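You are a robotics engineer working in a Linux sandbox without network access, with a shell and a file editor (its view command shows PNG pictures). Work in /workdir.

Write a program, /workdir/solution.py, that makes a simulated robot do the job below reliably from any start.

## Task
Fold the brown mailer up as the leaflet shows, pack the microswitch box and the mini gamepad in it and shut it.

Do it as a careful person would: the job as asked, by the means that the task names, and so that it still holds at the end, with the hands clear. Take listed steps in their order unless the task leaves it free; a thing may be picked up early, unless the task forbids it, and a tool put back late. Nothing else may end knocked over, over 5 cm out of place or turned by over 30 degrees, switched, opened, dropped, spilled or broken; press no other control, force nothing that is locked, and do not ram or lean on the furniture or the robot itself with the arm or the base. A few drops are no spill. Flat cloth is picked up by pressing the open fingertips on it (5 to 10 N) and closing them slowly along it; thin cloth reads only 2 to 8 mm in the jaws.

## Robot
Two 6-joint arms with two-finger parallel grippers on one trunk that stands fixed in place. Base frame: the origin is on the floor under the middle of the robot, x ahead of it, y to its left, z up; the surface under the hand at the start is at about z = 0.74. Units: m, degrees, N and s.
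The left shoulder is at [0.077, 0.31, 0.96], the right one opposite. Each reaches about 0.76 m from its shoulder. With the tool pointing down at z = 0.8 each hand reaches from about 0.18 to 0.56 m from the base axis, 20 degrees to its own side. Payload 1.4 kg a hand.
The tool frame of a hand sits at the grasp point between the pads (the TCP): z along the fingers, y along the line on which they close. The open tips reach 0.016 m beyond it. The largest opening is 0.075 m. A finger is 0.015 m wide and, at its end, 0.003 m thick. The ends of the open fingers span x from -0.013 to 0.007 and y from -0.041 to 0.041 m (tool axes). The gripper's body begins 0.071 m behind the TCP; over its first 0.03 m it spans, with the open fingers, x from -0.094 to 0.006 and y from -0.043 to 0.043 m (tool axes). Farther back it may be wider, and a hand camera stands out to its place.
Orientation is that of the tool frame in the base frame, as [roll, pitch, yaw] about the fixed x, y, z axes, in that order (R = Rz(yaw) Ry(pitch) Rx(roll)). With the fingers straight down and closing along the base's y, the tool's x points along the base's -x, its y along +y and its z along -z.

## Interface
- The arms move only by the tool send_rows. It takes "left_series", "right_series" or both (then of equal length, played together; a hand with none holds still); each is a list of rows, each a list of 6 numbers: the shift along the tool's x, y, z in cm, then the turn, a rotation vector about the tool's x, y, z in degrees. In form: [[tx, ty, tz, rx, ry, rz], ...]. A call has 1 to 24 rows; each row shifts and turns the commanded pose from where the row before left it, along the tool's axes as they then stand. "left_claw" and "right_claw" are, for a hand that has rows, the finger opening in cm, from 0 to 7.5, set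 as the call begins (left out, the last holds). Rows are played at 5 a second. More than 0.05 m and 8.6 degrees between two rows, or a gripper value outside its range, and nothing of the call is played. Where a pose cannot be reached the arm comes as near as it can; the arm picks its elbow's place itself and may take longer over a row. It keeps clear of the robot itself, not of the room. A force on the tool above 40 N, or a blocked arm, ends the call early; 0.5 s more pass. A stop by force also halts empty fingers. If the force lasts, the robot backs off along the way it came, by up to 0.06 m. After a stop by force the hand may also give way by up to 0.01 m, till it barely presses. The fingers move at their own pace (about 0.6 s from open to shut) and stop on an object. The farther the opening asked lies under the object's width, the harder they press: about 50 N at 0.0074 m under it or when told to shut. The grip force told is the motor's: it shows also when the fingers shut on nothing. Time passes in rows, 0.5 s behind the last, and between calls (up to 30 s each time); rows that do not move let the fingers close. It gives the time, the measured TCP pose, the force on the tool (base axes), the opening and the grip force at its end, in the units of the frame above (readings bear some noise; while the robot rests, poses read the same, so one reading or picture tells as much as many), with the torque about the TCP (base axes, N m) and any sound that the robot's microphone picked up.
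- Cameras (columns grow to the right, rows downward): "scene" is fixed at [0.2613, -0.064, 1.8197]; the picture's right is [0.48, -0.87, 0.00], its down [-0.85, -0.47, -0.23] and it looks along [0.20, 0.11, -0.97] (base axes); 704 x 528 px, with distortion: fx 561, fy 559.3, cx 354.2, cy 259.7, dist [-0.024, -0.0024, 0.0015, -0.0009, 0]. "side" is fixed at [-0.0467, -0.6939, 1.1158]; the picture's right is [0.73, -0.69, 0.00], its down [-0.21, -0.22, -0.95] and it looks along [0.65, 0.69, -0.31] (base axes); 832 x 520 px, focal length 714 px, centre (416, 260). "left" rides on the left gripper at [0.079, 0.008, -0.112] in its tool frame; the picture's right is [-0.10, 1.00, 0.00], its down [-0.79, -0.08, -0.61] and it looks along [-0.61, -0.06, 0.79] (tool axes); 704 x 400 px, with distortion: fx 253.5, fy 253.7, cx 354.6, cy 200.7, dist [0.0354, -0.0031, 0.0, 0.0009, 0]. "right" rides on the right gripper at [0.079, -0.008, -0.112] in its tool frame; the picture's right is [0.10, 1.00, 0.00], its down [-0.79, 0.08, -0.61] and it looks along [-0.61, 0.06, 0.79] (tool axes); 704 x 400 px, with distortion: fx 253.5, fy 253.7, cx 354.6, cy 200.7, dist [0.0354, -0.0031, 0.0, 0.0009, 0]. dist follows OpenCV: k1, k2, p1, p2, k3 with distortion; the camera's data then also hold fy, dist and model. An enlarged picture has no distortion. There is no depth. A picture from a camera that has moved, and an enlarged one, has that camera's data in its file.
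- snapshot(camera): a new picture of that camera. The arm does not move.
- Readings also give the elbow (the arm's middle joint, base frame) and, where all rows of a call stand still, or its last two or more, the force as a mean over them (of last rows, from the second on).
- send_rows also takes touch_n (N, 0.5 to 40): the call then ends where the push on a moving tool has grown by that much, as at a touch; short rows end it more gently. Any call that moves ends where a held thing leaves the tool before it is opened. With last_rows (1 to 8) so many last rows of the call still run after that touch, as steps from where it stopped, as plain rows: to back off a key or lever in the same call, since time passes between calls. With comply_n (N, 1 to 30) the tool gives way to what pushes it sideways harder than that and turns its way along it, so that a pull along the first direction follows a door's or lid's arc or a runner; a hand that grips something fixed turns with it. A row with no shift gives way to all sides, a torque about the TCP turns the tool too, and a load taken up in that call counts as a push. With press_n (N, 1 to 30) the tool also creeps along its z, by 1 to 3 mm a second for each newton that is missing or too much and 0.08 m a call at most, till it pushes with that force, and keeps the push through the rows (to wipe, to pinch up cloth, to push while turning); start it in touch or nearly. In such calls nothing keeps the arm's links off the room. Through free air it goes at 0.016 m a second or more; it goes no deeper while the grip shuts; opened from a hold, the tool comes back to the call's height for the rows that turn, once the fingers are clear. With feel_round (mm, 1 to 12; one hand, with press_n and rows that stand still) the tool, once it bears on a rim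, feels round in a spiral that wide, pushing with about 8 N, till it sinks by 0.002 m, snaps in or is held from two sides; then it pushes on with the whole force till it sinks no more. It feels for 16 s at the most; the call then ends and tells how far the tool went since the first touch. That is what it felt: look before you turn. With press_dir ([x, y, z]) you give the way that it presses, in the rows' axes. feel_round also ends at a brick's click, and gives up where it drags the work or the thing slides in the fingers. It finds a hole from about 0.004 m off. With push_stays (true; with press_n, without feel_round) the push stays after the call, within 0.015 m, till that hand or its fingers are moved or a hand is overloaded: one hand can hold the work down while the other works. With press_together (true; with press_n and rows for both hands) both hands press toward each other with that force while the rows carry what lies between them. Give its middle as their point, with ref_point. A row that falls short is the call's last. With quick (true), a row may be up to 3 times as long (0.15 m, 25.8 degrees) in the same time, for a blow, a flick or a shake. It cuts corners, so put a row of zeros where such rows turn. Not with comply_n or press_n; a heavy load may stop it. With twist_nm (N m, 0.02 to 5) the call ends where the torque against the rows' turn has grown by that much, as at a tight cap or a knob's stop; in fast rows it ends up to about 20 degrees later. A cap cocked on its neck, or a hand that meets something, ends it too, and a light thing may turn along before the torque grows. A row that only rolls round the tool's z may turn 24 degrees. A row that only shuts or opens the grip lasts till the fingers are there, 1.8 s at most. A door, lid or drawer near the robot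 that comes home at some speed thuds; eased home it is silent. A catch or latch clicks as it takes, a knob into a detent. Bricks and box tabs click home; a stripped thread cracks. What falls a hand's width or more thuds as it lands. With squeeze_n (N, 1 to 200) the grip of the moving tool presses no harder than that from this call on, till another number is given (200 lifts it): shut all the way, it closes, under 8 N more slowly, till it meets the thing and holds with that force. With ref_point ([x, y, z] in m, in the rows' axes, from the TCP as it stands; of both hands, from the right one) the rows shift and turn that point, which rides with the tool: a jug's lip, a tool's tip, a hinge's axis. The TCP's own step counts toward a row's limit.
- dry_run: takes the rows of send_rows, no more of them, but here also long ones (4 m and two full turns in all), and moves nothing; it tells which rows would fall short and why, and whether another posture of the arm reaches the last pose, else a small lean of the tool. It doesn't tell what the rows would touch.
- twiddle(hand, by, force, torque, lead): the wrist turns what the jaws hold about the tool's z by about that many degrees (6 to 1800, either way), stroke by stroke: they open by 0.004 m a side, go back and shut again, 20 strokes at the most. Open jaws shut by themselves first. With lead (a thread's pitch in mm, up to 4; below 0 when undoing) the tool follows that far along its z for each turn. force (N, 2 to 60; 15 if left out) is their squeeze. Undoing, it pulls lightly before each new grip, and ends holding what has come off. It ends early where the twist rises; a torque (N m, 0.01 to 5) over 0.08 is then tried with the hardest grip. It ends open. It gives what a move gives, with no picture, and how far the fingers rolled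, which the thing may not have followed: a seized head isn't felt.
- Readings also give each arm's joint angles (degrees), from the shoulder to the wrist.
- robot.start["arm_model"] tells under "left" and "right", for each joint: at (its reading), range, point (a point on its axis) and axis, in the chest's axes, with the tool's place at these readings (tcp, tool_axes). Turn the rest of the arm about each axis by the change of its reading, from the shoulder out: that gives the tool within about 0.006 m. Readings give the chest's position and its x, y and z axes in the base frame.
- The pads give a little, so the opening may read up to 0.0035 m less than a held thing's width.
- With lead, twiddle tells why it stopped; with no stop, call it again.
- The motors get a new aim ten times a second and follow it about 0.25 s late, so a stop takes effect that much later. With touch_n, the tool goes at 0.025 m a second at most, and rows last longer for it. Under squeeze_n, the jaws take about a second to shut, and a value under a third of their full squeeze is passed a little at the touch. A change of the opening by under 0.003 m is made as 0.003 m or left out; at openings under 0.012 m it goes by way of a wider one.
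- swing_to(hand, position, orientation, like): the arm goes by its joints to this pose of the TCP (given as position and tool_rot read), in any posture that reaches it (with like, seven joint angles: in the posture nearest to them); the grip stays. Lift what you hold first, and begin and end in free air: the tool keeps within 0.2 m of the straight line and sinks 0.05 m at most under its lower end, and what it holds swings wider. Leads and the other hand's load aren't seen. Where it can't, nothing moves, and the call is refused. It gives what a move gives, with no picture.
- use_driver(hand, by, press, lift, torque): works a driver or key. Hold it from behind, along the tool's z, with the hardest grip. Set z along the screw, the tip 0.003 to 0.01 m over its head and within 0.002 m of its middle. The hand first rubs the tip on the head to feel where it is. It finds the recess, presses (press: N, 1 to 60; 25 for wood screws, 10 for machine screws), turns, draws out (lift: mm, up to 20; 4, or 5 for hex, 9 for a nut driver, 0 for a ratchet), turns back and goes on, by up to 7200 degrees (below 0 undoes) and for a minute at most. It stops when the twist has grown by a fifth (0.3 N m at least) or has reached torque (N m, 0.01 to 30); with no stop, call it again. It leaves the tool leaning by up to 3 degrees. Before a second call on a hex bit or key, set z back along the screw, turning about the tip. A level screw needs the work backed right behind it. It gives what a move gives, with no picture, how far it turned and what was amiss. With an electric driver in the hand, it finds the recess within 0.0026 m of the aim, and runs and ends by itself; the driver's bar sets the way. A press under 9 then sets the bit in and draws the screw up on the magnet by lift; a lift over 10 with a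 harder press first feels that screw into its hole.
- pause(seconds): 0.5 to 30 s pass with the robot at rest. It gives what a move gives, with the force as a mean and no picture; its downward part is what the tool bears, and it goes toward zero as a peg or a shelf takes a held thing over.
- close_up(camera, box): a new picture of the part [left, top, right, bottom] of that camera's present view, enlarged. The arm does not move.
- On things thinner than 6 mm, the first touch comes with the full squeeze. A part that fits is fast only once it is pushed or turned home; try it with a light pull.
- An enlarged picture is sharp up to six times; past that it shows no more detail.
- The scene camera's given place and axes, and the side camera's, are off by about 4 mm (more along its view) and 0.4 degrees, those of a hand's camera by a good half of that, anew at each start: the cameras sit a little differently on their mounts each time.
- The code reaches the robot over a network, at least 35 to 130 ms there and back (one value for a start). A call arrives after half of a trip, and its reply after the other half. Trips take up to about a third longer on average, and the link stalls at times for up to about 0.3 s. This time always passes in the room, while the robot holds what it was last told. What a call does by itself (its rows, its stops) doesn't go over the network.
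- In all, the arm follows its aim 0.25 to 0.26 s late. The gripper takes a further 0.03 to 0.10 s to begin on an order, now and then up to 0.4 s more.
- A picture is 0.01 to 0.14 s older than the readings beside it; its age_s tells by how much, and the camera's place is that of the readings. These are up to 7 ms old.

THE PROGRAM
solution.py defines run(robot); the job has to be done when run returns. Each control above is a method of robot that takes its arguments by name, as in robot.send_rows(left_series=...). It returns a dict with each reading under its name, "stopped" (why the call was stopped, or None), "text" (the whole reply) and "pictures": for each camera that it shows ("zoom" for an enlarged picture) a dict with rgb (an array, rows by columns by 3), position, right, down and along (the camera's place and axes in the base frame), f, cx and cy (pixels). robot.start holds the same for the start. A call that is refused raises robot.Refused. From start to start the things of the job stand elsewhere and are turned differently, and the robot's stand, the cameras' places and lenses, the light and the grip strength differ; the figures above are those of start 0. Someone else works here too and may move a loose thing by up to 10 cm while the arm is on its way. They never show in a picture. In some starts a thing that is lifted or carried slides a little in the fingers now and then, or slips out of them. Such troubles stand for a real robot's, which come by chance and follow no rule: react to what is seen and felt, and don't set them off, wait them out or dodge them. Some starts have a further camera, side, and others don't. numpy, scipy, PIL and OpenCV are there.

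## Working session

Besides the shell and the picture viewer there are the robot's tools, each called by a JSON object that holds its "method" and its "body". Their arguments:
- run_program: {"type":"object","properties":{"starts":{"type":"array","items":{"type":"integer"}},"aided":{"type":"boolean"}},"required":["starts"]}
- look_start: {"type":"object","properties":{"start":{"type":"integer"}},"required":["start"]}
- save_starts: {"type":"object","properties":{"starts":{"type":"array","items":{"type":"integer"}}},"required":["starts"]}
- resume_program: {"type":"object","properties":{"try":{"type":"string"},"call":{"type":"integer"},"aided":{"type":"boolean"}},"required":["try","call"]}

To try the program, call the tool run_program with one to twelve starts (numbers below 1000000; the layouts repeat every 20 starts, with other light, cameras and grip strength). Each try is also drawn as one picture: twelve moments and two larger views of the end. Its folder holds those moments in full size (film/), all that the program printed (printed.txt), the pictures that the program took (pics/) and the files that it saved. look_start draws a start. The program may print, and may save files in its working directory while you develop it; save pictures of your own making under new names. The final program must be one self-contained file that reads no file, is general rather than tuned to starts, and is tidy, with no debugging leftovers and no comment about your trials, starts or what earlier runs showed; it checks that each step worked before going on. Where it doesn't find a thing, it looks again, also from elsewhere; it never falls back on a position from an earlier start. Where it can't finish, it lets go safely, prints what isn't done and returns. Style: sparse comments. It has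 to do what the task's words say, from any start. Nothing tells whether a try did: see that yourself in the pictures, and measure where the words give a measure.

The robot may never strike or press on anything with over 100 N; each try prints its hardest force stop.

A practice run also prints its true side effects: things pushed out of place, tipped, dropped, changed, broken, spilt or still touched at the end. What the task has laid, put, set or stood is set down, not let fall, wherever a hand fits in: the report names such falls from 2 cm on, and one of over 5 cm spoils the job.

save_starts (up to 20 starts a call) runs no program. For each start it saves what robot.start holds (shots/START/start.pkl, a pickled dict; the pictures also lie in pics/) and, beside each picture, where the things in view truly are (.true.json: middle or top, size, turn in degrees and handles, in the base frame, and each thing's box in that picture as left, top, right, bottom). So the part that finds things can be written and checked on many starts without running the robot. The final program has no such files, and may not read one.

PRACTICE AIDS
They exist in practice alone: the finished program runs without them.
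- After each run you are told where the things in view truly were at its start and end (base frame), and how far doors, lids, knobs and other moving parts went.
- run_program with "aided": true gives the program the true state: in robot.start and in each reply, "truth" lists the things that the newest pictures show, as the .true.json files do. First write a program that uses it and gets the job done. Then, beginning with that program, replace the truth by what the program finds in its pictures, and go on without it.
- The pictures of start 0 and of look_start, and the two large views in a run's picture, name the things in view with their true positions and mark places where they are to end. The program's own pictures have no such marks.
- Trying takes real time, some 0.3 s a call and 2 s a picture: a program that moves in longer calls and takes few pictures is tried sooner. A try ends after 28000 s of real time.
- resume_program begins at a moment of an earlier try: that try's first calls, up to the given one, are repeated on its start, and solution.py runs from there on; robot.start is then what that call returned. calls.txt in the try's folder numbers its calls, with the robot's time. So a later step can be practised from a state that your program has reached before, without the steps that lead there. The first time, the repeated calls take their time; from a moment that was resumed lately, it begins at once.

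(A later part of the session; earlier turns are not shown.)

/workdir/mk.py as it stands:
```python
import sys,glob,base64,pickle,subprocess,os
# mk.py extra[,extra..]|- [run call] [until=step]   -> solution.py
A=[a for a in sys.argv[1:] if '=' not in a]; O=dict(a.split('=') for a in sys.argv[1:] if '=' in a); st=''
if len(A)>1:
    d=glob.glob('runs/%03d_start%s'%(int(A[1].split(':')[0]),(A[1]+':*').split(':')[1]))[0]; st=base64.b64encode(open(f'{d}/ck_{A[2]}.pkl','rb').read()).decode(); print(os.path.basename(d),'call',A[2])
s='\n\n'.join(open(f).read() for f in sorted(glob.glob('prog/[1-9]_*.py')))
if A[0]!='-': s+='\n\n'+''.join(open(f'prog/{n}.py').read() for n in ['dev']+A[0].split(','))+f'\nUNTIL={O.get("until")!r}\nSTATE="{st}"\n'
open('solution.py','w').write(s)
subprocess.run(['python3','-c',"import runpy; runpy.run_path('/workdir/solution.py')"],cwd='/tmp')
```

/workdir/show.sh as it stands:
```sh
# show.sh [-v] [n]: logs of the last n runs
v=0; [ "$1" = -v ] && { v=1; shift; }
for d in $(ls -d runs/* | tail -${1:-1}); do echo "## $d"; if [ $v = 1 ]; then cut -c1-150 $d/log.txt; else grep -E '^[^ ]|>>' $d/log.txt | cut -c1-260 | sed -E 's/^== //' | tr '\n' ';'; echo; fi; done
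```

```bash
cd /workdir; sh show.sh -v | cut -c1-150 | head -50
```

```text
## runs/092_start51
  draw_back_up l(-86 34 87)e(-3 -1 -3)F(4 6 -1)w26 back=62 front=89 LBE=89 LFE=88 RBE=88 RFE=87 |419 13 -88
  draw_back_up l(-86 47 44)e(-2 0 -3)F(0 0 -3)w26 
  draw_back_up l(-86 21 31)e(0 -6 -7)F(-3 -2 -2)w2 back=93 front=92
  see 240 pinch_ears (424 -1 -90) back=80 q0.25 e(-1 -4 0) back/80
  pinch_ears r(40 -57 33)e(0 0 0)F(0 -1 -15)w2 back=80 front=79
  pinch_ears l(-86 6 19)e(1 -4 -3)F(0 0 -2)w18 
  pinch_ears l(-86 6 5)e(3 3 -6)F(1 2 -13)w18 
  pinch_ears l(-86 8 18)e(1 0 2)F(1 1 0)w18 
  pinch_ears l(-86 8 18)e(0 -1 1)F(-1 -1 1)w18 
  pinch_ears l(-86 8 18)e(0 -1 1)F(-1 0 0)w18 
  pinch_ears l(-86 6 10)e(2 -5 -2)F(0 -3 -14)w2 r(40 -50 34)e(1 0 1)F(-3 4 -11)w3 back=88 front=89 LBE=86
  pinch_ears r(40 -51 34)e(1 0 1)F(0 -1 0)w3 
  see 253 pinch_ears (424 -1 -90) back=88 front=89 q0.23 e(-1 -4 0) back/88 front/89
  pinch_ears r(44 -51 33)e(0 0 1)F(0 -1 -10)w2 
  pinch_ears l(-84 9 12)e(0 3 3)F(2 2 0)w2 
  pinch_ears l(-86 6 70)e(1 -1 4)F(0 1 2)w18 back=80
  draw_back_up l(-86 11 78)e(2 2 -1)F(2 3 0)w26 
  draw_back_up l(-86 35 41)e(0 1 -1)F(0 0 -2)w26 
  draw_back_up l(-86 21 31)e(-2 -5 -8)F(1 0 -7)w2 back=93 front=91 LBE=88
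  see 267 pinch_ears (424 -1 -90) back=80 q0.26 e(-2 -4 0) back/80
  pinch_ears r(41 -57 32)e(0 0 0)F(1 0 -12)w2 back=80 front=78
  pinch_ears l(-86 6 19)e(1 0 0)F(0 1 0)w18 
  pinch_ears l(-86 6 5)e(4 3 -5)F(4 8 -11)w18 
  pinch_ears l(-86 8 18)e(-2 -2 -1)F(-2 -2 -1)w18 
  pinch_ears l(-86 8 18)e(0 -1 0)F(0 -1 -1)w18 
  pinch_ears l(-86 8 18)e(0 0 1)F(-2 -3 1)w18 
  pinch_ears l(-86 6 9)e(1 -5 -3)F(1 -2 -16)w2 r(41 -50 32)e(0 1 0)F(-4 5 -11)w3 back=87 front=88 LBE=85 LFE=85
  pinch_ears r(41 -50 32)e(1 0 1)F(-1 2 -1)w3 
VIS! 280 pinch_ears (424 -1 -90) back=87 front=88 q0.24 e(-2 -5 0) back/87 front/88
  let_go r(42 -51 32)e(0 2 1)F(-1 1 -1)w30 
  let_go r(152 -71 117)e(0 1 3)F(2 -5 1)w30 
== 284 pinch_ears t426 
end back=87 front=88 LBE=85 LFE=85 RBE=88 RFE=87 RO=1 |420 14 -87
```

```bash
cd /workdir && python3 mk.py aided
```

```text
(no output)
```

{"method": "run_program", "body": {"starts": [61,63,65,67,68,69,72,73,74,78], "aided": true}}

```text
start 61: the program ran to its end; ended at 878 s after 578 calls; force stops 0; side effects: none; picture: runs/093_start61/film.png
truly, at the start (base frame, m): brown mailer middle [0.431, 0.042, 0.741], turned -82.0 degrees; microswitch box middle [0.471, -0.23, 0.748], turned -154.0 degrees; brown mailer inside top [0.435, 0.043, 0.743], turned -82.0 degrees; mini gamepad middle [0.57, 0.373, 0.748], turned -156.0 degrees; brown mailer left front ear middle [0.337, 0.137, 0.741], turned to -0.0 degrees (shut 90.0, open 0.0); brown mailer right front ear middle [0.367, -0.076, 0.741], turned to -0.0 degrees (shut 90.0, open 0.0); brown mailer left wall top middle [0.409, 0.191, 0.741], turned to -0.0 degrees (shut 90.0, open 0.0); brown mailer left outer wall middle [0.414, 0.159, 0.741], turned to -0.0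 degrees (shut 90.0, open 0.0); brown mailer left inner wall middle [0.405, 0.223, 0.741], turned to -0.0 degrees (shut 90.0, open 0.0); brown mailer front wall middle [0.351, 0.031, 0.741], turned to 0.0 degrees (shut 90.0, open 0.0); brown mailer right outer wall middle [0.447, -0.075, 0.741], turned to -0.0 degrees (shut 90.0, open 0.0); brown mailer right wall top middle [0.452, -0.107, 0.741], turned to -0.0 degrees (shut 90.0, open 0.0); brown mailer right inner wall middle [0.456, -0.139, 0.741], turned to -0.0 degrees (shut 90.0, open 0.0); brown mailer left back ear middle [0.494, 0.16, 0.741], turned to 0.0 degrees (shut 90.0, open 0.0); brown mailer back wall middle [0.511, 0.053, 0.741], turned to -0.0 degrees (shut 90.0, open 0.0); brown mailer right back ear middle [0.525, -0.053, 0.741], turned to 0.0 degrees (shut 90.0, open 0.0)
truly, at the end (base frame, m): brown mailer middle [0.382, -0.006, 0.741], turned -83.0 degrees; microswitch box middle [0.384, -0.008, 0.751], turned -83.0 degrees; brown mailer inside top [0.386, -0.006, 0.743], turned -83.0 degrees; mini gamepad middle [0.386, -0.001, 0.768], turned 96.0 degrees; brown mailer right wall top middle [0.392, -0.091, 0.801], turned to 80.6 degrees (shut 90.0, open 0.0); brown mailer left wall top middle [0.371, 0.079, 0.801], turned to 82.4 degrees (shut 90.0, open 0.0); brown mailer right front ear middle [0.363, -0.094, 0.77], turned to 89.4 degrees (shut 90.0, open 0.0); brown mailer right outer wall middle [0.393, -0.094, 0.771], turned to 89.6 degrees (shut 90.0, open 0.0); brown mailer left outer wall middle [0.371, 0.082, 0.771], turned to 89.6 degrees (shut 90.0, open 0.0); brown mailer right inner wall middle [0.392, -0.087, 0.773], turned to 98.6 degrees (shut 90.0, open 0.0); brown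 mailer left front ear middle [0.342, 0.075, 0.77], turned to 89.4 degrees (shut 90.0, open 0.0); brown mailer left inner wall middle [0.372, 0.075, 0.773], turned to 96.8 degrees (shut 90.0, open 0.0); brown mailer right lid wing middle [0.392, -0.078, 0.777], turned to 101.4 degrees (shut 90.0, open 0.0); brown mailer left back ear middle [0.399, 0.082, 0.769], turned to 89.5 degrees (shut 90.0, open 0.0); brown mailer left lid wing middle [0.374, 0.066, 0.777], turned to 101.2 degrees (shut 90.0, open 0.0); brown mailer right back ear middle [0.42, -0.087, 0.769], turned to 89.5 degrees (shut 90.0, open 0.0)
truly, parts that move: brown mailer left front ear turns from 90 (shut) to 0 (open) degrees: -0 at the start, -0.1 to 166.8 on the way, 89.4 at the end; brown mailer right front ear turns from 90 (shut) to 0 (open) degrees: -0 at the start, -0.1 to 169.8 on the way, 89.4 at the end; brown mailer left wall top turns from 90 (shut) to 0 (open) degrees: -0 at the start, -0 to 99.2 on the way, 82.4 at the end; brown mailer left outer wall turns from 90 (shut) to 0 (open) degrees: -0 at the start, -0.2 to 90.5 on the way, 89.6 at the end; brown mailer left inner wall turns from 90 (shut) to 0 (open) degrees: -0 at the start, -0 to 108.4 on the way, 96.8 at the end; brown mailer front wall turns from 90 (shut) to 0 (open) degrees: 0 at the start, -2.5 to 92.4 on the way, 89.2 at the end; brown mailer right outer wall turns from 90 (shut) to 0 (open) degrees: -0 at the start, -0 to 90.5 on the way, 89.6 at the end; brown mailer right wall top turns from 90 (shut) to 0 (open) degrees: -0 at the start, -0 to 99.2 on the way, 80.6 at the end

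start 63: the program ran to its end; ended at 801 s after 509 calls; force stops 0; side effects: none; picture: runs/093_start63/film.png
truly, at the start (base frame, m): brown mailer middle [0.267, -0.097, 0.741], turned -65.0 degrees; microswitch box middle [0.301, -0.399, 0.748], turned -4.0 degrees; brown mailer inside top [0.271, -0.095, 0.743], turned -65.0 degrees; mini gamepad middle [0.382, 0.214, 0.748], turned 122.0 degrees; brown mailer right wall top middle [0.33, -0.234, 0.741], turned to -0.0 degrees (shut 90.0, open 0.0); brown mailer left back ear middle [0.295, 0.034, 0.741], turned to 0.0 degrees (shut 90.0, open 0.0); brown mailer right outer wall middle [0.316, -0.204, 0.741], turned to -0.0 degrees (shut 90.0, open 0.0); brown mailer right inner wall middle [0.343, -0.263, 0.741], turned to -0.0 degrees (shut 90.0, open 0.0); brown mailer left outer wall middle [0.218, 0.011, 0.741], turned to -0.0 degrees (shut 90.0, open 0.0); brown mailer left wall top middle [0.205, 0.04, 0.741], turned to -0.0 degrees (shut 90.0, open 0.0); brown mailer right front ear middle [0.24, -0.228, 0.741], turned to -0.0 degrees (shut 90.0, open 0.0); brown mailer back wall middle [0.341, -0.063, 0.741], turned to -0.0 degrees (shut 90.0, open 0.0); brown mailer right back ear middle [0.384, -0.161, 0.741], turned to 0.0 degrees (shut 90.0, open 0.0); brown mailer left inner wall middle [0.191, 0.07, 0.741], turned to -0.0 degrees (shut 90.0, open 0.0); brown mailer left lid wing middle [0.373, 0.059, 0.741], turned to 0.0 degrees (shut 90.0, open 0.0); brown mailer left front ear middle [0.15, -0.032, 0.741], turned to -0.0 degrees (shut 90.0, open 0.0)
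truly, at the end (base frame, m): brown mailer middle [0.391, -0.005, 0.741], turned -85.0 degrees; microswitch box middle [0.395, -0.004, 0.751], turned 93.0 degrees; brown mailer inside top [0.395, -0.004, 0.743], turned -85.0 degrees; mini gamepad middle [0.394, -0.007, 0.768], turned 96.0 degrees; yellow t-shirt middle [0.549, 0.417, 0.772], its own corners (two of the hem, then the upper outer ends) [[0.545, 0.496, 0.741], [0.553, 0.424, 0.741], [0.451, 0.368, 0.741], [0.626, 0.472, 0.741]], the middle of its top edge [0.527, 0.333, 0.745], 20% lying open; brown mailer right wall top middle [0.399, -0.09, 0.801], turned to 82.9 degrees (shut 90.0, open 0.0); brown mailer left wall top middle [0.383, 0.08, 0.801], turned to 82.8 degrees (shut 90.0, open 0.0); brown mailer right front ear middle [0.37, -0.092, 0.77], turned to 89.4 degrees (shut 90.0, open 0.0); brown mailer right outer wall middle [0.4, -0.093, 0.771], turned to 89.6 degrees (shut 90.0, open 0.0); brown mailer right inner wall middle [0.399, -0.086, 0.773], turned to 96.3 degrees (shut 90.0, open 0.0); brown mailer left outer wall middle [0.383, 0.083, 0.771], turned to 89.6 degrees (shut 90.0, open 0.0); brown mailer right lid wing middle [0.399, -0.078, 0.777], turned to 100.3 degrees (shut 90.0, open 0.0); brown mailer left inner wall middle [0.384, 0.076, 0.773], turned to 96.5 degrees (shut 90.0, open 0.0); brown mailer left back ear middle [0.412, 0.083, 0.769], turned to 89.5 degrees (shut 90.0, open 0.0); brown mailer right back ear middle [0.427, -0.087, 0.769], turned to 89.5 degrees (shut 90.0, open 0.0); brown mailer left lid wing middle [0.386, 0.067, 0.777], turned to 102.2 degrees (shut 90.0, open 0.0)
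truly, parts that move: brown mailer right wall top turns from 90 (shut) to 0 (open) degrees: -0 at the start, -0 to 98.9 on the way, 82.9 at the end; brown mailer left back ear turns from 90 (shut) to 0 (open) degrees: 0 at the start, -0.1 to 172 on the way, 89.5 at the end; brown mailer right outer wall turns from 90 (shut) to 0 (open) degrees: -0 at the start, -0.3 to 90.5 on the way, 89.6 at the end; brown mailer right inner wall turns from 90 (shut) to 0 (open) degrees: -0 at the start, -0 to 109.4 on the way, 96.3 at the end; brown mailer left outer wall turns from 90 (shut) to 0 (open) degrees: -0 at the start, -0.5 to 90.4 on the way, 89.6 at the end; brown mailer left wall top turns from 90 (shut) to 0 (open) degrees: -0 at the start, -0 to 98.5 on the way, 82.8 at the end; brown mailer right front ear turns from 90 (shut) to 0 (open) degrees: -0 at the start, -0 to 167 on the way, 89.4 at the end; brown mailer back wall turns from 90 (shut) to 0 (open) degrees: -0 at the start, -0 to 139.2 on the way, 91.1 at the end

start 65: the program ran to its end; ended at 796 s after 503 calls; force stops 0; side effects: none; picture: runs/093_start65/film.png
truly, at the start (base frame, m): brown mailer middle [0.362, 0.068, 0.741], turned -77.0 degrees; microswitch box middle [0.41, -0.213, 0.748], turned -164.0 degrees; brown mailer inside top [0.366, 0.069, 0.743], turned -77.0 degrees; mini gamepad middle [0.527, 0.427, 0.748], turned 86.0 degrees; brown mailer right front ear middle [0.308, -0.054, 0.741], turned to -0.0 degrees (shut 90.0, open 0.0); brown mailer right wall top middle [0.395, -0.079, 0.741], turned to -0.0 degrees (shut 90.0, open 0.0); brown mailer right outer wall middle [0.388, -0.047, 0.741], turned to -0.0 degrees (shut 90.0, open 0.0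); brown mailer right inner wall middle [0.402, -0.11, 0.741], turned to -0.0 degrees (shut 90.0, open 0.0); brown mailer front wall middle [0.283, 0.051, 0.741], turned to 0.0 degrees (shut 90.0, open 0.0); brown mailer right back ear middle [0.463, -0.019, 0.741], turned to 0.0 degrees (shut 90.0, open 0.0); brown mailer back wall middle [0.441, 0.086, 0.741], turned to -0.0 degrees (shut 90.0, open 0.0); brown mailer right lid wing middle [0.54, 0.007, 0.741], turned to 0.0 degrees (shut 90.0, open 0.0); brown mailer left front ear middle [0.261, 0.156, 0.741], turned to -0.0 degrees (shut 90.0, open 0.0); brown mailer lid middle [0.518, 0.103, 0.741], turned to -0.0 degrees (shut 90.0, open 0.0); brown mailer left outer wall middle [0.336, 0.183, 0.741], turned to -0.0 degrees (shut 90.0, open 0.0); brown mailer left back ear middle [0.416, 0.19, 0.741], turned to 0.0 degrees (shut 90.0, open 0.0)
truly, at the end (base frame, m): brown mailer middle [0.392, -0.005, 0.741], turned -88.0 degrees; microswitch box middle [0.394, -0.006, 0.751], turned -87.0 degrees; brown mailer inside top [0.396, -0.005, 0.743], turned -88.0 degrees; mini gamepad middle [0.393, -0.006, 0.768], turned 91.0 degrees; brown mailer right wall top middle [0.395, -0.09, 0.801], turned to 80.7 degrees (shut 90.0, open 0.0); brown mailer left wall top middle [0.388, 0.08, 0.801], turned to 80.5 degrees (shut 90.0, open 0.0); brown mailer right front ear middle [0.366, -0.091, 0.77], turned to 89.4 degrees (shut 90.0, open 0.0); brown mailer right outer wall middle [0.395, -0.093, 0.771], turned to 89.6 degrees (shut 90.0, open 0.0); brown mailer left front ear middle [0.359, 0.079, 0.77], turned to 89.4 degrees (shut 90.0, open 0.0); brown mailer left outer wall middle [0.388, 0.083, 0.771], turned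 to 89.6 degrees (shut 90.0, open 0.0); brown mailer right inner wall middle [0.395, -0.086, 0.773], turned to 98.5 degrees (shut 90.0, open 0.0); brown mailer left inner wall middle [0.388, 0.076, 0.773], turned to 98.7 degrees (shut 90.0, open 0.0); brown mailer right lid wing middle [0.396, -0.078, 0.777], turned to 100.5 degrees (shut 90.0, open 0.0); brown mailer left lid wing middle [0.39, 0.067, 0.777], turned to 102.4 degrees (shut 90.0, open 0.0); brown mailer right back ear middle [0.424, -0.089, 0.769], turned to 89.5 degrees (shut 90.0, open 0.0); brown mailer left back ear middle [0.416, 0.081, 0.769], turned to 89.5 degrees (shut 90.0, open 0.0)
truly, parts that move: brown mailer right front ear turns from 90 (shut) to 0 (open) degrees: -0 at the start, -0 to 169.5 on the way, 89.4 at the end; brown mailer right wall top turns from 90 (shut) to 0 (open) degrees: -0 at the start, -0 to 98.8 on the way, 80.7 at the end; brown mailer right outer wall turns from 90 (shut) to 0 (open) degrees: -0 at the start, -0.1 to 90.4 on the way, 89.6 at the end; brown mailer right inner wall turns from 90 (shut) to 0 (open) degrees: -0 at the start, -0 to 111.1 on the way, 98.5 at the end; brown mailer front wall turns from 90 (shut) to 0 (open) degrees: 0 at the start, -0.9 to 92.1 on the way, 89.2 at the end; brown mailer right back ear turns from 90 (shut) to 0 (open) degrees: 0 at the start, -4.9 to 170.2 on the way, 89.5 at the end; brown mailer back wall turns from 90 (shut) to 0 (open) degrees: -0 at the start, -0 to 139.1 on the way, 91.2 at the end; brown mailer right lid wing turns from 90 (shut) to 0 (open) degrees: 0 at the start, 0 to 169.2 on the way, 100.5 at the end

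start 67: the program ran to its end; ended at 779 s after 511 calls; force stops 0; side effects: none; picture: runs/093_start67/film.png
truly, at the start (base frame, m): brown mailer middle [0.412, -0.028, 0.741], turned -83.0 degrees; microswitch box middle [0.514, -0.332, 0.748], turned -22.0 degrees; brown mailer inside top [0.416, -0.027, 0.743], turned -83.0 degrees; mini gamepad middle [0.439, 0.347, 0.748], turned -146.0 degrees; brown mailer left front ear middle [0.32, 0.069, 0.741], turned to -0.0 degrees (shut 90.0, open 0.0); brown mailer left inner wall middle [0.389, 0.154, 0.741], turned to -0.0 degrees (shut 90.0, open 0.0); brown mailer left wall top middle [0.393, 0.122, 0.741], turned to -0.0 degrees (shut 90.0, open 0.0); brown mailer left outer wall middle [0.397, 0.089, 0.741], turned to -0.0 degrees (shut 90.0, open 0.0); brown mailer left back ear middle [0.477, 0.089, 0.741], turned to 0.0 degrees (shut 90.0, open 0.0); brown mailer front wall middle [0.332, -0.038, 0.741], turned to 0.0 degrees (shut 90.0, open 0.0); brown mailer back wall middle [0.493, -0.017, 0.741], turned to -0.0 degrees (shut 90.0, open 0.0); brown mailer left lid wing middle [0.559, 0.091, 0.741], turned to 0.0 degrees (shut 90.0, open 0.0); brown mailer right front ear middle [0.347, -0.144, 0.741], turned to -0.0 degrees (shut 90.0, open 0.0); brown mailer lid middle [0.572, -0.007, 0.741], turned to -0.0 degrees (shut 90.0, open 0.0); brown mailer right outer wall middle [0.428, -0.145, 0.741], turned to -0.0 degrees (shut 90.0, open 0.0); brown mailer right back ear middle [0.505, -0.124, 0.741], turned to 0.0 degrees (shut 90.0, open 0.0)
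truly, at the end (base frame, m): brown mailer middle [0.387, -0.007, 0.741], turned -83.0 degrees; microswitch box middle [0.391, -0.011, 0.751], turned 96.0 degrees; brown mailer inside top [0.391, -0.006, 0.743], turned -83.0 degrees; brown mailer right wall top middle [0.397, -0.092, 0.801], turned to 80.0 degrees (shut 90.0, open 0.0); brown mailer left wall top middle [0.377, 0.078, 0.801], turned to 78.2 degrees (shut 90.0, open 0.0); brown mailer right front ear middle [0.368, -0.095, 0.77], turned to 89.4 degrees (shut 90.0, open 0.0); brown mailer right outer wall middle [0.398, -0.095, 0.771], turned to 89.6 degrees (shut 90.0, open 0.0); brown mailer right inner wall middle [0.397, -0.088, 0.773], turned to 99.2 degrees (shut 90.0, open 0.0); brown mailer left outer wall middle [0.376, 0.081, 0.771], turned to 89.6 degrees (shut 90.0, open 0.0); brown mailer left front ear middle [0.348, 0.074, 0.77], turned to 89.5 degrees (shut 90.0, open 0.0); brown mailer right lid wing middle [0.397, -0.079, 0.777], turned to 101.2 degrees (shut 90.0, open 0.0); brown mailer left inner wall middle [0.377, 0.074, 0.773], turned to 100.9 degrees (shut 90.0, open 0.0); brown mailer left back ear middle [0.405, 0.081, 0.769], turned to 89.5 degrees (shut 90.0, open 0.0); brown mailer left lid wing middle [0.379, 0.066, 0.777], turned to 100.5 degrees (shut 90.0, open 0.0); brown mailer right back ear middle [0.426, -0.088, 0.769], turned to 89.5 degrees (shut 90.0, open 0.0); brown mailer lid middle [0.387, -0.007, 0.798], turned to 91.5 degrees (shut 90.0, open 0.0)
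truly, parts that move: brown mailer left front ear turns from 90 (shut) to 0 (open) degrees: -0 at the start, -0 to 171.4 on the way, 89.5 at the end; brown mailer left inner wall turns from 90 (shut) to 0 (open) degrees: -0 at the start, -0 to 108.1 on the way, 100.9 at the end; brown mailer left wall top turns from 90 (shut) to 0 (open) degrees: -0 at the start, -0 to 98.7 on the way, 78.2 at the end; brown mailer left outer wall turns from 90 (shut) to 0 (open) degrees: -0 at the start, -0.7 to 90.5 on the way, 89.6 at the end; brown mailer left back ear turns from 90 (shut) to 0 (open) degrees: 0 at the start, -0.5 to 172 on the way, 89.5 at the end; brown mailer front wall turns from 90 (shut) to 0 (open) degrees: 0 at the start, -3.5 to 92.7 on the way, 89.2 at the end; brown mailer back wall turns from 90 (shut) to 0 (open) degrees: -0 at the start, -0 to 139.3 on the way, 91.2 at the end; brown mailer left lid wing turns from 90 (shut) to 0 (open) degrees: 0 at the start, 0 to 169.1 on the way, 100.5 at the end

start 68: the program ran to its end; ended at 801 s after 528 calls; force stops 0; side effects: none; picture: runs/093_start68/film.png
truly, at the start (base frame, m): brown mailer middle [0.342, 0.053, 0.741], turned -73.0 degrees; microswitch box middle [0.442, -0.288, 0.748], turned 59.0 degrees; brown mailer inside top [0.346, 0.055, 0.743], turned -73.0 degrees; mini gamepad middle [0.441, 0.358, 0.748], turned -87.0 degrees; brown mailer right front ear middle [0.298, -0.073, 0.741], turned to -0.0 degrees (shut 90.0, open 0.0); brown mailer right wall top middle [0.386, -0.091, 0.741], turned to -0.0 degrees (shut 90.0, open 0.0); brown mailer right outer wall middle [0.377, -0.06, 0.741], turned to -0.0 degrees (shut 90.0, open 0.0); brown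 mailer right inner wall middle [0.396, -0.122, 0.741], turned to -0.0 degrees (shut 90.0, open 0.0); brown mailer front wall middle [0.265, 0.03, 0.741], turned to 0.0 degrees (shut 90.0, open 0.0); brown mailer left inner wall middle [0.289, 0.228, 0.741], turned to -0.0 degrees (shut 90.0, open 0.0); brown mailer right back ear middle [0.45, -0.026, 0.741], turned to 0.0 degrees (shut 90.0, open 0.0); brown mailer left wall top middle [0.299, 0.198, 0.741], turned to -0.0 degrees (shut 90.0, open 0.0); brown mailer left outer wall middle [0.308, 0.166, 0.741], turned to -0.0 degrees (shut 90.0, open 0.0); brown mailer left back ear middle [0.387, 0.179, 0.741], turned to 0.0 degrees (shut 90.0, open 0.0); brown mailer left front ear middle [0.235, 0.133, 0.741], turned to -0.0 degrees (shut 90.0, open 0.0); brown mailer back wall middle [0.42, 0.077, 0.741], turned to -0.0 degrees (shut 90.0, open 0.0)
truly, at the end (base frame, m): brown mailer middle [0.394, -0.003, 0.741], turned -83.0 degrees; microswitch box middle [0.395, -0.005, 0.751], turned 97.0 degrees; brown mailer inside top [0.398, -0.002, 0.743], turned -83.0 degrees; mini gamepad middle [0.396, 0.005, 0.768], turned -80.0 degrees; brown mailer left wall top middle [0.384, 0.082, 0.801], turned to 79.8 degrees (shut 90.0, open 0.0); brown mailer right wall top middle [0.404, -0.087, 0.801], turned to 81.2 degrees (shut 90.0, open 0.0); brown mailer right front ear middle [0.375, -0.091, 0.77], turned to 89.4 degrees (shut 90.0, open 0.0); brown mailer left outer wall middle [0.384, 0.085, 0.771], turned to 89.6 degrees (shut 90.0, open 0.0); brown mailer left front ear middle [0.355, 0.079, 0.77], turned to 89.4 degrees (shut 90.0, open 0.0); brown mailer right outer wall middle [0.404, -0.091, 0.771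], turned to 89.6 degrees (shut 90.0, open 0.0); brown mailer left inner wall middle [0.385, 0.078, 0.773], turned to 99.4 degrees (shut 90.0, open 0.0); brown mailer right inner wall middle [0.403, -0.084, 0.773], turned to 98.0 degrees (shut 90.0, open 0.0); brown mailer left back ear middle [0.413, 0.085, 0.769], turned to 89.5 degrees (shut 90.0, open 0.0); brown mailer left lid wing middle [0.387, 0.069, 0.777], turned to 102.4 degrees (shut 90.0, open 0.0); brown mailer right lid wing middle [0.404, -0.075, 0.777], turned to 100.0 degrees (shut 90.0, open 0.0); brown mailer right back ear middle [0.432, -0.084, 0.769], turned to 89.5 degrees (shut 90.0, open 0.0)
truly, parts that move: brown mailer right front ear turns from 90 (shut) to 0 (open) degrees: -0 at the start, -0 to 171.2 on the way, 89.4 at the end; brown mailer right wall top turns from 90 (shut) to 0 (open) degrees: -0 at the start, -0 to 98.7 on the way, 81.2 at the end; brown mailer right outer wall turns from 90 (shut) to 0 (open) degrees: -0 at the start, -0.2 to 90.5 on the way, 89.6 at the end; brown mailer right inner wall turns from 90 (shut) to 0 (open) degrees: -0 at the start, -0 to 110.2 on the way, 98 at the end; brown mailer front wall turns from 90 (shut) to 0 (open) degrees: 0 at the start, -1.1 to 91.4 on the way, 89.2 at the end; brown mailer left inner wall turns from 90 (shut) to 0 (open) degrees: -0 at the start, -0 to 108.5 on the way, 99.4 at the end; brown mailer right back ear turns from 90 (shut) to 0 (open) degrees: 0 at the start, -4.4 to 169.5 on the way, 89.5 at the end; brown mailer left wall top turns from 90 (shut) to 0 (open) degrees: -0 at the start, -0 to 99.2 on the way, 79.8 at the end

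start 69: the program ran to its end; ended at 788 s after 497 calls; force stops 0; side effects: none; picture: runs/093_start69/film.png
truly, at the start (base frame, m): brown mailer middle [0.337, -0.025, 0.741], turned -66.0 degrees; microswitch box middle [0.362, -0.394, 0.748], turned -87.0 degrees; brown mailer inside top [0.341, -0.024, 0.743], turned -66.0 degrees; mini gamepad middle [0.375, 0.24, 0.748], turned 143.0 degrees; brown mailer right front ear middle [0.307, -0.156, 0.741], turned to -0.0 degrees (shut 90.0, open 0.0); brown mailer left outer wall middle [0.29, 0.083, 0.741], turned to -0.0 degrees (shut 90.0, open 0.0); brown mailer left front ear middle [0.221, 0.041, 0.741], turned to -0.0 degrees (shut 90.0, open 0.0); brown mailer left wall top middle [0.276, 0.113, 0.741], turned to -0.0 degrees (shut 90.0, open 0.0); brown mailer left inner wall middle [0.264, 0.142, 0.741], turned to -0.0 degrees (shut 90.0, open 0.0); brown mailer right outer wall middle [0.385, -0.133, 0.741], turned to -0.0 degrees (shut 90.0, open 0.0); brown mailer right wall top middle [0.398, -0.163, 0.741], turned to -0.0 degrees (shut 90.0, open 0.0); brown mailer front wall middle [0.263, -0.058, 0.741], turned to 0.0 degrees (shut 90.0, open 0.0); brown mailer left back ear middle [0.367, 0.105, 0.741], turned to 0.0 degrees (shut 90.0, open 0.0); brown mailer right inner wall middle [0.411, -0.193, 0.741], turned to -0.0 degrees (shut 90.0, open 0.0); brown mailer back wall middle [0.411, 0.007, 0.741], turned to -0.0 degrees (shut 90.0, open 0.0); brown mailer right back ear middle [0.453, -0.092, 0.741], turned to 0.0 degrees (shut 90.0, open 0.0)
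truly, at the end (base frame, m): brown mailer middle [0.386, -0.007, 0.741], turned -77.0 degrees; microswitch box middle [0.386, -0.009, 0.751], turned 104.0 degrees; brown mailer inside top [0.389, -0.006, 0.743], turned -77.0 degrees; mini gamepad middle [0.387, -0.005, 0.768], turned 104.0 degrees; yellow t-shirt middle [0.549, 0.417, 0.772], its own corners (two of the hem, then the upper outer ends) [[0.545, 0.496, 0.741], [0.553, 0.424, 0.741], [0.451, 0.368, 0.741], [0.626, 0.472, 0.741]], the middle of its top edge [0.527, 0.333, 0.745], 20% lying open; brown mailer left wall top middle [0.367, 0.076, 0.801], turned to 82.6 degrees (shut 90.0, open 0.0); brown mailer right wall top middle [0.404, -0.09, 0.801], turned to 81.9 degrees (shut 90.0, open 0.0); brown mailer right front ear middle [0.376, -0.097, 0.77], turned to 89.4 degrees (shut 90.0, open 0.0); brown mailer left outer wall middle [0.366, 0.079, 0.771], turned to 89.6 degrees (shut 90.0, open 0.0); brown mailer right outer wall middle [0.405, -0.093, 0.771], turned to 89.6 degrees (shut 90.0, open 0.0); brown mailer left front ear middle [0.338, 0.069, 0.77], turned to 89.4 degrees (shut 90.0, open 0.0); brown mailer left inner wall middle [0.368, 0.072, 0.773], turned to 96.7 degrees (shut 90.0, open 0.0); brown mailer left back ear middle [0.394, 0.082, 0.769], turned to 89.5 degrees (shut 90.0, open 0.0); brown mailer right inner wall middle [0.404, -0.087, 0.773], turned to 97.3 degrees (shut 90.0, open 0.0); brown mailer left lid wing middle [0.371, 0.064, 0.777], turned to 102.3 degrees (shut 90.0, open 0.0); brown mailer right lid wing middle [0.403, -0.078, 0.777], turned to 102.3 degrees (shut 90.0, open 0.0)
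truly, parts that move: brown mailer right front ear turns from 90 (shut) to 0 (open) degrees: -0 at the start, -0 to 169.6 on the way, 89.4 at the end; brown mailer left outer wall turns from 90 (shut) to 0 (open) degrees: -0 at the start, -0.5 to 90.5 on the way, 89.6 at the end; brown mailer left front ear turns from 90 (shut) to 0 (open) degrees: -0 at the start, -0 to 171.1 on the way, 89.4 at the end; brown mailer left wall top turns from 90 (shut) to 0 (open) degrees: -0 at the start, -0 to 99.5 on the way, 82.6 at the end; brown mailer left inner wall turns from 90 (shut) to 0 (open) degrees: -0 at the start, -0 to 110.4 on the way, 96.7 at the end; brown mailer right outer wall turns from 90 (shut) to 0 (open) degrees: -0 at the start, -0.4 to 90.4 on the way, 89.6 at the end; brown mailer right wall top turns from 90 (shut) to 0 (open) degrees: -0 at the start, -0 to 99.2 on the way, 81.9 at the end; brown mailer front wall turns from 90 (shut) to 0 (open) degrees: 0 at the start, -1.9 to 91.4 on the way, 89.2 at the end

start 72: the program ran to its end; ended at 914 s after 615 calls; force stops 0; side effects: none; picture: runs/093_start72/film.png
truly, at the start (base frame, m): brown mailer middle [0.491, 0.124, 0.741], turned -90.0 degrees; microswitch box middle [0.465, -0.208, 0.748], turned 17.0 degrees; brown mailer inside top [0.495, 0.124, 0.743], turned -90.0 degrees; mini gamepad middle [0.562, 0.469, 0.748], turned 123.0 degrees; brown mailer left inner wall middle [0.49, 0.307, 0.741], turned to -0.0 degrees (shut 90.0, open 0.0); brown mailer left wall top middle [0.49, 0.275, 0.741], turned to -0.0 degrees (shut 90.0, open 0.0); brown mailer left front ear middle [0.411, 0.231, 0.741], turned to -0.0 degrees (shut 90.0, open 0.0)
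truly, at the end (base frame, m): brown mailer middle [0.388, -0.005, 0.741], turned -83.0 degrees; microswitch box middle [0.389, -0.007, 0.751], turned 96.0 degrees; brown mailer inside top [0.392, -0.005, 0.743], turned -83.0 degrees; mini gamepad middle [0.391, -0.003, 0.768], turned 96.0 degrees; brown mailer right wall top middle [0.398, -0.09, 0.801], turned to 80.9 degrees (shut 90.0, open 0.0); brown mailer left wall top middle [0.378, 0.079, 0.801], turned to 80.0 degrees (shut 90.0, open 0.0); brown mailer right front ear middle [0.369, -0.093, 0.77], turned to 89.4 degrees (shut 90.0, open 0.0); brown mailer right outer wall middle [0.398, -0.093, 0.771], turned to 89.6 degrees (shut 90.0, open 0.0); brown mailer left outer wall middle [0.378, 0.082, 0.771], turned to 89.6 degrees (shut 90.0, open 0.0); brown mailer left front ear middle [0.349, 0.076, 0.77], turned to 89.4 degrees (shut 90.0, open 0.0); brown mailer right inner wall middle [0.397, -0.086, 0.773], turned to 98.3 degrees (shut 90.0, open 0.0); brown mailer left inner wall middle [0.378, 0.075, 0.773], turned to 99.2 degrees (shut 90.0, open 0.0); brown mailer right lid wing middle [0.398, -0.077, 0.777], turned to 102.0 degrees (shut 90.0, open 0.0); brown mailer left back ear middle [0.406, 0.082, 0.769], turned to 89.5 degrees (shut 90.0, open 0.0); brown mailer left lid wing middle [0.381, 0.067, 0.777], turned to 102.4 degrees (shut 90.0, open 0.0); brown mailer right back ear middle [0.426, -0.087, 0.769], turned to 89.5 degrees (shut 90.0, open 0.0)
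truly, parts that move: brown mailer left inner wall turns from 90 (shut) to 0 (open) degrees: -0 at the start, -0 to 111.1 on the way, 99.2 at the end; brown mailer left wall top turns from 90 (shut) to 0 (open) degrees: -0 at the start, -0 to 99.1 on the way, 80 at the end; brown mailer left front ear turns from 90 (shut) to 0 (open) degrees: -0 at the start, -0.1 to 167.2 on the way, 89.4 at the end; brown mailer left outer wall turns from 90 (shut) to 0 (open) degrees: -0 at the start, -0.3 to 90.5 on the way, 89.6 at the end; brown mailer front wall turns from 90 (shut) to 0 (open) degrees: 0 at the start, -0.1 to 92.8 on the way, 89.2 at the end; brown mailer left back ear turns from 90 (shut) to 0 (open) degrees: 0 at the start, -0.6 to 172 on the way, 89.5 at the end; brown mailer back wall turns from 90 (shut) to 0 (open) degrees: -0 at the start, -0 to 139.1 on the way, 91.2 at the end; brown mailer right front ear turns from 90 (shut) to 0 (open) degrees: -0 at the start, -0.1 to 167.7 on the way, 89.4 at the end

start 73: the program ran to its end; ended at 665 s after 470 calls; force stops 0; side effects: none; picture: runs/093_start73/film.png
truly, at the start (base frame, m): brown mailer middle [0.323, -0.058, 0.741], turned -99.0 degrees; microswitch box middle [0.333, -0.394, 0.748], turned 117.0 degrees; brown mailer inside top [0.327, -0.058, 0.743], turned -99.0 degrees; mini gamepad middle [0.415, 0.263, 0.748], turned -42.0 degrees; brown mailer left wall top middle [0.347, 0.091, 0.741], turned to -0.0 degrees (shut 90.0, open 0.0); brown mailer left outer wall middle [0.342, 0.059, 0.741], turned to -0.0 degrees (shut 90.0, open 0.0); brown mailer left inner wall middle [0.352, 0.123, 0.741], turned to -0.0 degrees (shut 90.0, open 0.0);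 brown mailer left front ear middle [0.262, 0.061, 0.741], turned to -0.0 degrees (shut 90.0, open 0.0); brown mailer right inner wall middle [0.294, -0.238, 0.741], turned to -0.0 degrees (shut 90.0, open 0.0); brown mailer right wall top middle [0.299, -0.206, 0.741], turned to -0.0 degrees (shut 90.0, open 0.0); brown mailer left back ear middle [0.419, 0.036, 0.741], turned to 0.0 degrees (shut 90.0, open 0.0); brown mailer right outer wall middle [0.304, -0.174, 0.741], turned to -0.0 degrees (shut 90.0, open 0.0); brown mailer right back ear middle [0.384, -0.176, 0.741], turned to 0.0 degrees (shut 90.0, open 0.0); brown mailer front wall middle [0.243, -0.045, 0.741], turned to 0.0 degrees (shut 90.0, open 0.0); brown mailer right front ear middle [0.227, -0.151, 0.741], turned to -0.0 degrees (shut 90.0, open 0.0); brown mailer back wall middle [0.403, -0.071, 0.741], turned to -0.0 degrees (shut 90.0, open 0.0)
truly, at the end (base frame, m): brown mailer middle [0.402, 0.002, 0.741], turned -89.0 degrees; microswitch box middle [0.404, -0.002, 0.751], turned -89.0 degrees; brown mailer inside top [0.406, 0.002, 0.743], turned -89.0 degrees; mini gamepad middle [0.402, 0.005, 0.768], turned -90.0 degrees; brown mailer left wall top middle [0.4, 0.087, 0.801], turned to 79.4 degrees (shut 90.0, open 0.0); brown mailer right wall top middle [0.404, -0.083, 0.801], turned to 81.2 degrees (shut 90.0, open 0.0); brown mailer left lid wing middle [0.433, 0.075, 0.851], turned to 102.6 degrees (shut 90.0, open 0.0); brown mailer right lid wing middle [0.436, -0.069, 0.851], turned to 102.3 degrees (shut 90.0, open 0.0); brown mailer right front ear middle [0.375, -0.083, 0.77], turned to 89.4 degrees (shut 90.0, open 0.0); brown mailer left front ear middle [0.371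, 0.087, 0.77], turned to 89.5 degrees (shut 90.0, open 0.0); brown mailer left outer wall middle [0.4, 0.091, 0.771], turned to 89.6 degrees (shut 90.0, open 0.0); brown mailer right outer wall middle [0.404, -0.086, 0.771], turned to 89.6 degrees (shut 90.0, open 0.0); brown mailer left inner wall middle [0.4, 0.084, 0.773], turned to 99.8 degrees (shut 90.0, open 0.0); brown mailer right inner wall middle [0.404, -0.079, 0.773], turned to 98.0 degrees (shut 90.0, open 0.0); brown mailer left back ear middle [0.429, 0.088, 0.77], turned to 89.5 degrees (shut 90.0, open 0.0); brown mailer right back ear middle [0.433, -0.082, 0.77], turned to 89.4 degrees (shut 90.0, open 0.0)
truly, parts that move: brown mailer left wall top turns from 90 (shut) to 0 (open) degrees: -0 at the start, -0 to 99.2 on the way, 79.4 at the end; brown mailer left outer wall turns from 90 (shut) to 0 (open) degrees: -0 at the start, -0.8 to 90.5 on the way, 89.6 at the end; brown mailer left inner wall turns from 90 (shut) to 0 (open) degrees: -0 at the start, -0 to 110.8 on the way, 99.8 at the end; brown mailer left front ear turns from 90 (shut) to 0 (open) degrees: -0 at the start, -0 to 168.3 on the way, 89.5 at the end; brown mailer right inner wall turns from 90 (shut) to 0 (open) degrees: -0 at the start, -0 to 110.8 on the way, 98 at the end; brown mailer right wall top turns from 90 (shut) to 0 (open) degrees: -0 at the start, -0 to 99.2 on the way, 81.2 at the end; brown mailer left back ear turns from 90 (shut) to 0 (open) degrees: 0 at the start, -0.1 to 172 on the way, 89.5 at the end; brown mailer right outer wall turns from 90 (shut) to 0 (open) degrees: -0 at the start, -0.8 to 90.5 on the way, 89.6 at the end

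start 74: the program ran to its end; ended at 823 s after 523 calls; force stops 0; side effects: none; picture: runs/093_start74/film.png
truly, at the start (base frame, m): brown mailer middle [0.28, -0.085, 0.741], turned -63.0 degrees; microswitch box middle [0.343, -0.359, 0.748], turned -65.0 degrees; brown mailer inside top [0.283, -0.083, 0.743], turned -63.0 degrees; mini gamepad middle [0.379, 0.268, 0.748], turned 54.0 degrees; brown mailer right outer wall middle [0.333, -0.19, 0.741], turned to -0.0 degrees (shut 90.0, open 0.0); brown mailer right wall top middle [0.348, -0.22, 0.741], turned to -0.0 degrees (shut 90.0, open 0.0); brown mailer left back ear middle [0.302, 0.047, 0.741], turned to 0.0 degrees (shut 90.0, open 0.0); brown mailer right inner wall middle [0.363, -0.248, 0.741], turned to -0.0 degrees (shut 90.0, open 0.0); brown mailer left outer wall middle [0.226, 0.02, 0.741], turned to -0.0 degrees (shut 90.0, open 0.0); brown mailer left wall top middle [0.211, 0.049, 0.741], turned to -0.0 degrees (shut 90.0, open 0.0); brown mailer right back ear middle [0.399, -0.145, 0.741], turned to 0.0 degrees (shut 90.0, open 0.0); brown mailer right front ear middle [0.258, -0.217, 0.741], turned to -0.0 degrees (shut 90.0, open 0.0); brown mailer left inner wall middle [0.197, 0.078, 0.741], turned to -0.0 degrees (shut 90.0, open 0.0); brown mailer left lid wing middle [0.378, 0.075, 0.741], turned to 0.0 degrees (shut 90.0, open 0.0); brown mailer back wall middle [0.352, -0.048, 0.741], turned to -0.0 degrees (shut 90.0, open 0.0); brown mailer left front ear middle [0.16, -0.026, 0.741], turned to -0.0 degrees (shut 90.0, open 0.0)
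truly, at the end (base frame, m): brown mailer middle [0.391, -0.002, 0.741], turned -84.0 degrees; microswitch box middle [0.394, -0.007, 0.751], turned 96.0 degrees; brown mailer inside top [0.395, -0.002, 0.743], turned -84.0 degrees; mini gamepad middle [0.392, 0.0, 0.768], turned -86.0 degrees; brown mailer left wall top middle [0.383, 0.082, 0.801], turned to 77.7 degrees (shut 90.0, open 0.0); brown mailer right wall top middle [0.399, -0.087, 0.801], turned to 80.0 degrees (shut 90.0, open 0.0); yellow t-shirt middle [0.549, 0.467, 0.772], its own corners (two of the hem, then the upper outer ends) [[0.545, 0.546, 0.741], [0.553, 0.474, 0.741], [0.451, 0.418, 0.741], [0.626, 0.522, 0.741]], the middle of its top edge [0.527, 0.383, 0.745], 20% lying open; brown mailer right front ear middle [0.37, -0.09, 0.77], turned to 89.4 degrees (shut 90.0, open 0.0); brown mailer left outer wall middle [0.382, 0.086, 0.771], turned to 89.7 degrees (shut 90.0, open 0.0); brown mailer left front ear middle [0.353, 0.08, 0.77], turned to 89.5 degrees (shut 90.0, open 0.0); brown mailer right outer wall middle [0.399, -0.09, 0.771], turned to 89.6 degrees (shut 90.0, open 0.0); brown mailer left inner wall middle [0.383, 0.079, 0.773], turned to 101.4 degrees (shut 90.0, open 0.0); brown mailer right inner wall middle [0.399, -0.083, 0.773], turned to 99.2 degrees (shut 90.0, open 0.0); brown mailer left back ear middle [0.411, 0.085, 0.769], turned to 89.5 degrees (shut 90.0, open 0.0); brown mailer left lid wing middle [0.385, 0.07, 0.777], turned to 102.4 degrees (shut 90.0, open 0.0); brown mailer right lid wing middle [0.399, -0.074, 0.777], turned to 101.7 degrees (shut 90.0, open 0.0)
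truly, parts that move: brown mailer right outer wall turns from 90 (shut) to 0 (open) degrees: -0 at the start, -0.7 to 90.5 on the way, 89.6 at the end; brown mailer right wall top turns from 90 (shut) to 0 (open) degrees: -0 at the start, -0 to 97.3 on the way, 80 at the end; brown mailer left back ear turns from 90 (shut) to 0 (open) degrees: 0 at the start, -0.1 to 172 on the way, 89.5 at the end; brown mailer right inner wall turns from 90 (shut) to 0 (open) degrees: -0 at the start, -0 to 110.6 on the way, 99.2 at the end; brown mailer left outer wall turns from 90 (shut) to 0 (open) degrees: -0 at the start, -0.9 to 90.5 on the way, 89.7 at the end; brown mailer left wall top turns from 90 (shut) to 0 (open) degrees: -0 at the start, -0 to 99 on the way, 77.7 at the end; brown mailer right back ear turns from 90 (shut) to 0 (open) degrees: 0 at the start, -4.7 to 172 on the way, 89.5 at the end; brown mailer right front ear turns from 90 (shut) to 0 (open) degrees: -0 at the start, -0 to 167 on the way, 89.4 at the end

start 78: the program ran to its end; ended at 821 s after 508 calls; force stops 0; side effects: none; picture: runs/093_start78/film.png
truly, at the start (base frame, m): brown mailer middle [0.428, -0.063, 0.741], turned -104.0 degrees; microswitch box middle [0.416, -0.368, 0.748], turned -135.0 degrees; brown mailer inside top [0.432, -0.063, 0.743], turned -104.0 degrees; mini gamepad middle [0.524, 0.317, 0.748], turned -168.0 degrees; brown mailer left front ear middle [0.377, 0.061, 0.741], turned to -0.0 degrees (shut 90.0, open 0.0); brown mailer front wall middle [0.35, -0.043, 0.741], turned to 0.0 degrees (shut 90.0, open 0.0); brown mailer left outer wall middle [0.456, 0.052, 0.741], turned to -0.0 degrees (shut 90.0, open 0.0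); brown mailer left wall top middle [0.464, 0.084, 0.741], turned to -0.0 degrees (shut 90.0, open 0.0); brown mailer left inner wall middle [0.472, 0.115, 0.741], turned to -0.0 degrees (shut 90.0, open 0.0); brown mailer right front ear middle [0.325, -0.148, 0.741], turned to -0.0 degrees (shut 90.0, open 0.0); brown mailer right wall top middle [0.391, -0.209, 0.741], turned to -0.0 degrees (shut 90.0, open 0.0); brown mailer right outer wall middle [0.399, -0.177, 0.741], turned to -0.0 degrees (shut 90.0, open 0.0); brown mailer right inner wall middle [0.384, -0.24, 0.741], turned to -0.0 degrees (shut 90.0, open 0.0); brown mailer left back ear middle [0.531, 0.023, 0.741], turned to 0.0 degrees (shut 90.0, open 0.0); brown mailer right back ear middle [0.479, -0.186, 0.741], turned to 0.0 degrees (shut 90.0, open 0.0); brown mailer back wall middle [0.507, -0.082, 0.741], turned to -0.0 degrees (shut 90.0, open 0.0)
truly, at the end (base frame, m): brown mailer middle [0.39, -0.006, 0.741], turned -85.0 degrees; microswitch box middle [0.394, -0.006, 0.751], turned -85.0 degrees; brown mailer inside top [0.394, -0.006, 0.743], turned -85.0 degrees; mini gamepad middle [0.394, -0.007, 0.768], turned 95.0 degrees; brown mailer right wall top middle [0.398, -0.091, 0.801], turned to 82.8 degrees (shut 90.0, open 0.0); brown mailer left wall top middle [0.383, 0.079, 0.801], turned to 79.5 degrees (shut 90.0, open 0.0); brown mailer right front ear middle [0.368, -0.093, 0.77], turned to 89.4 degrees (shut 90.0, open 0.0); brown mailer right outer wall middle [0.398, -0.094, 0.771], turned to 89.6 degrees (shut 90.0, open 0.0); brown mailer right inner wall middle [0.397, -0.087, 0.773], turned to 96.4 degrees (shut 90.0, open 0.0); brown mailer left outer wall middle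 [0.383, 0.082, 0.771], turned to 89.6 degrees (shut 90.0, open 0.0); brown mailer left front ear middle [0.354, 0.076, 0.77], turned to 89.5 degrees (shut 90.0, open 0.0); brown mailer right lid wing middle [0.398, -0.079, 0.777], turned to 100.9 degrees (shut 90.0, open 0.0); brown mailer left inner wall middle [0.383, 0.075, 0.773], turned to 99.7 degrees (shut 90.0, open 0.0); brown mailer left lid wing middle [0.385, 0.067, 0.777], turned to 99.6 degrees (shut 90.0, open 0.0); brown mailer left back ear middle [0.411, 0.081, 0.769], turned to 89.5 degrees (shut 90.0, open 0.0); brown mailer right back ear middle [0.426, -0.088, 0.769], turned to 89.5 degrees (shut 90.0, open 0.0)
truly, parts that move: brown mailer left front ear turns from 90 (shut) to 0 (open) degrees: -0 at the start, -0 to 167.9 on the way, 89.5 at the end; brown mailer front wall turns from 90 (shut) to 0 (open) degrees: 0 at the start, -2.3 to 92.7 on the way, 89.2 at the end; brown mailer left outer wall turns from 90 (shut) to 0 (open) degrees: -0 at the start, -0.6 to 90.5 on the way, 89.6 at the end; brown mailer left wall top turns from 90 (shut) to 0 (open) degrees: -0 at the start, -0 to 97.8 on the way, 79.5 at the end; brown mailer left inner wall turns from 90 (shut) to 0 (open) degrees: -0 at the start, -0 to 110.6 on the way, 99.7 at the end; brown mailer right front ear turns from 90 (shut) to 0 (open) degrees: -0 at the start, -0 to 170.7 on the way, 89.4 at the end; brown mailer right wall top turns from 90 (shut) to 0 (open) degrees: -0 at the start, -0 to 98.8 on the way, 82.8 at the end; brown mailer right outer wall turns from 90 (shut) to 0 (open) degrees: -0 at the start, -0.4 to 90.5 on the way, 89.6 at the end
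```

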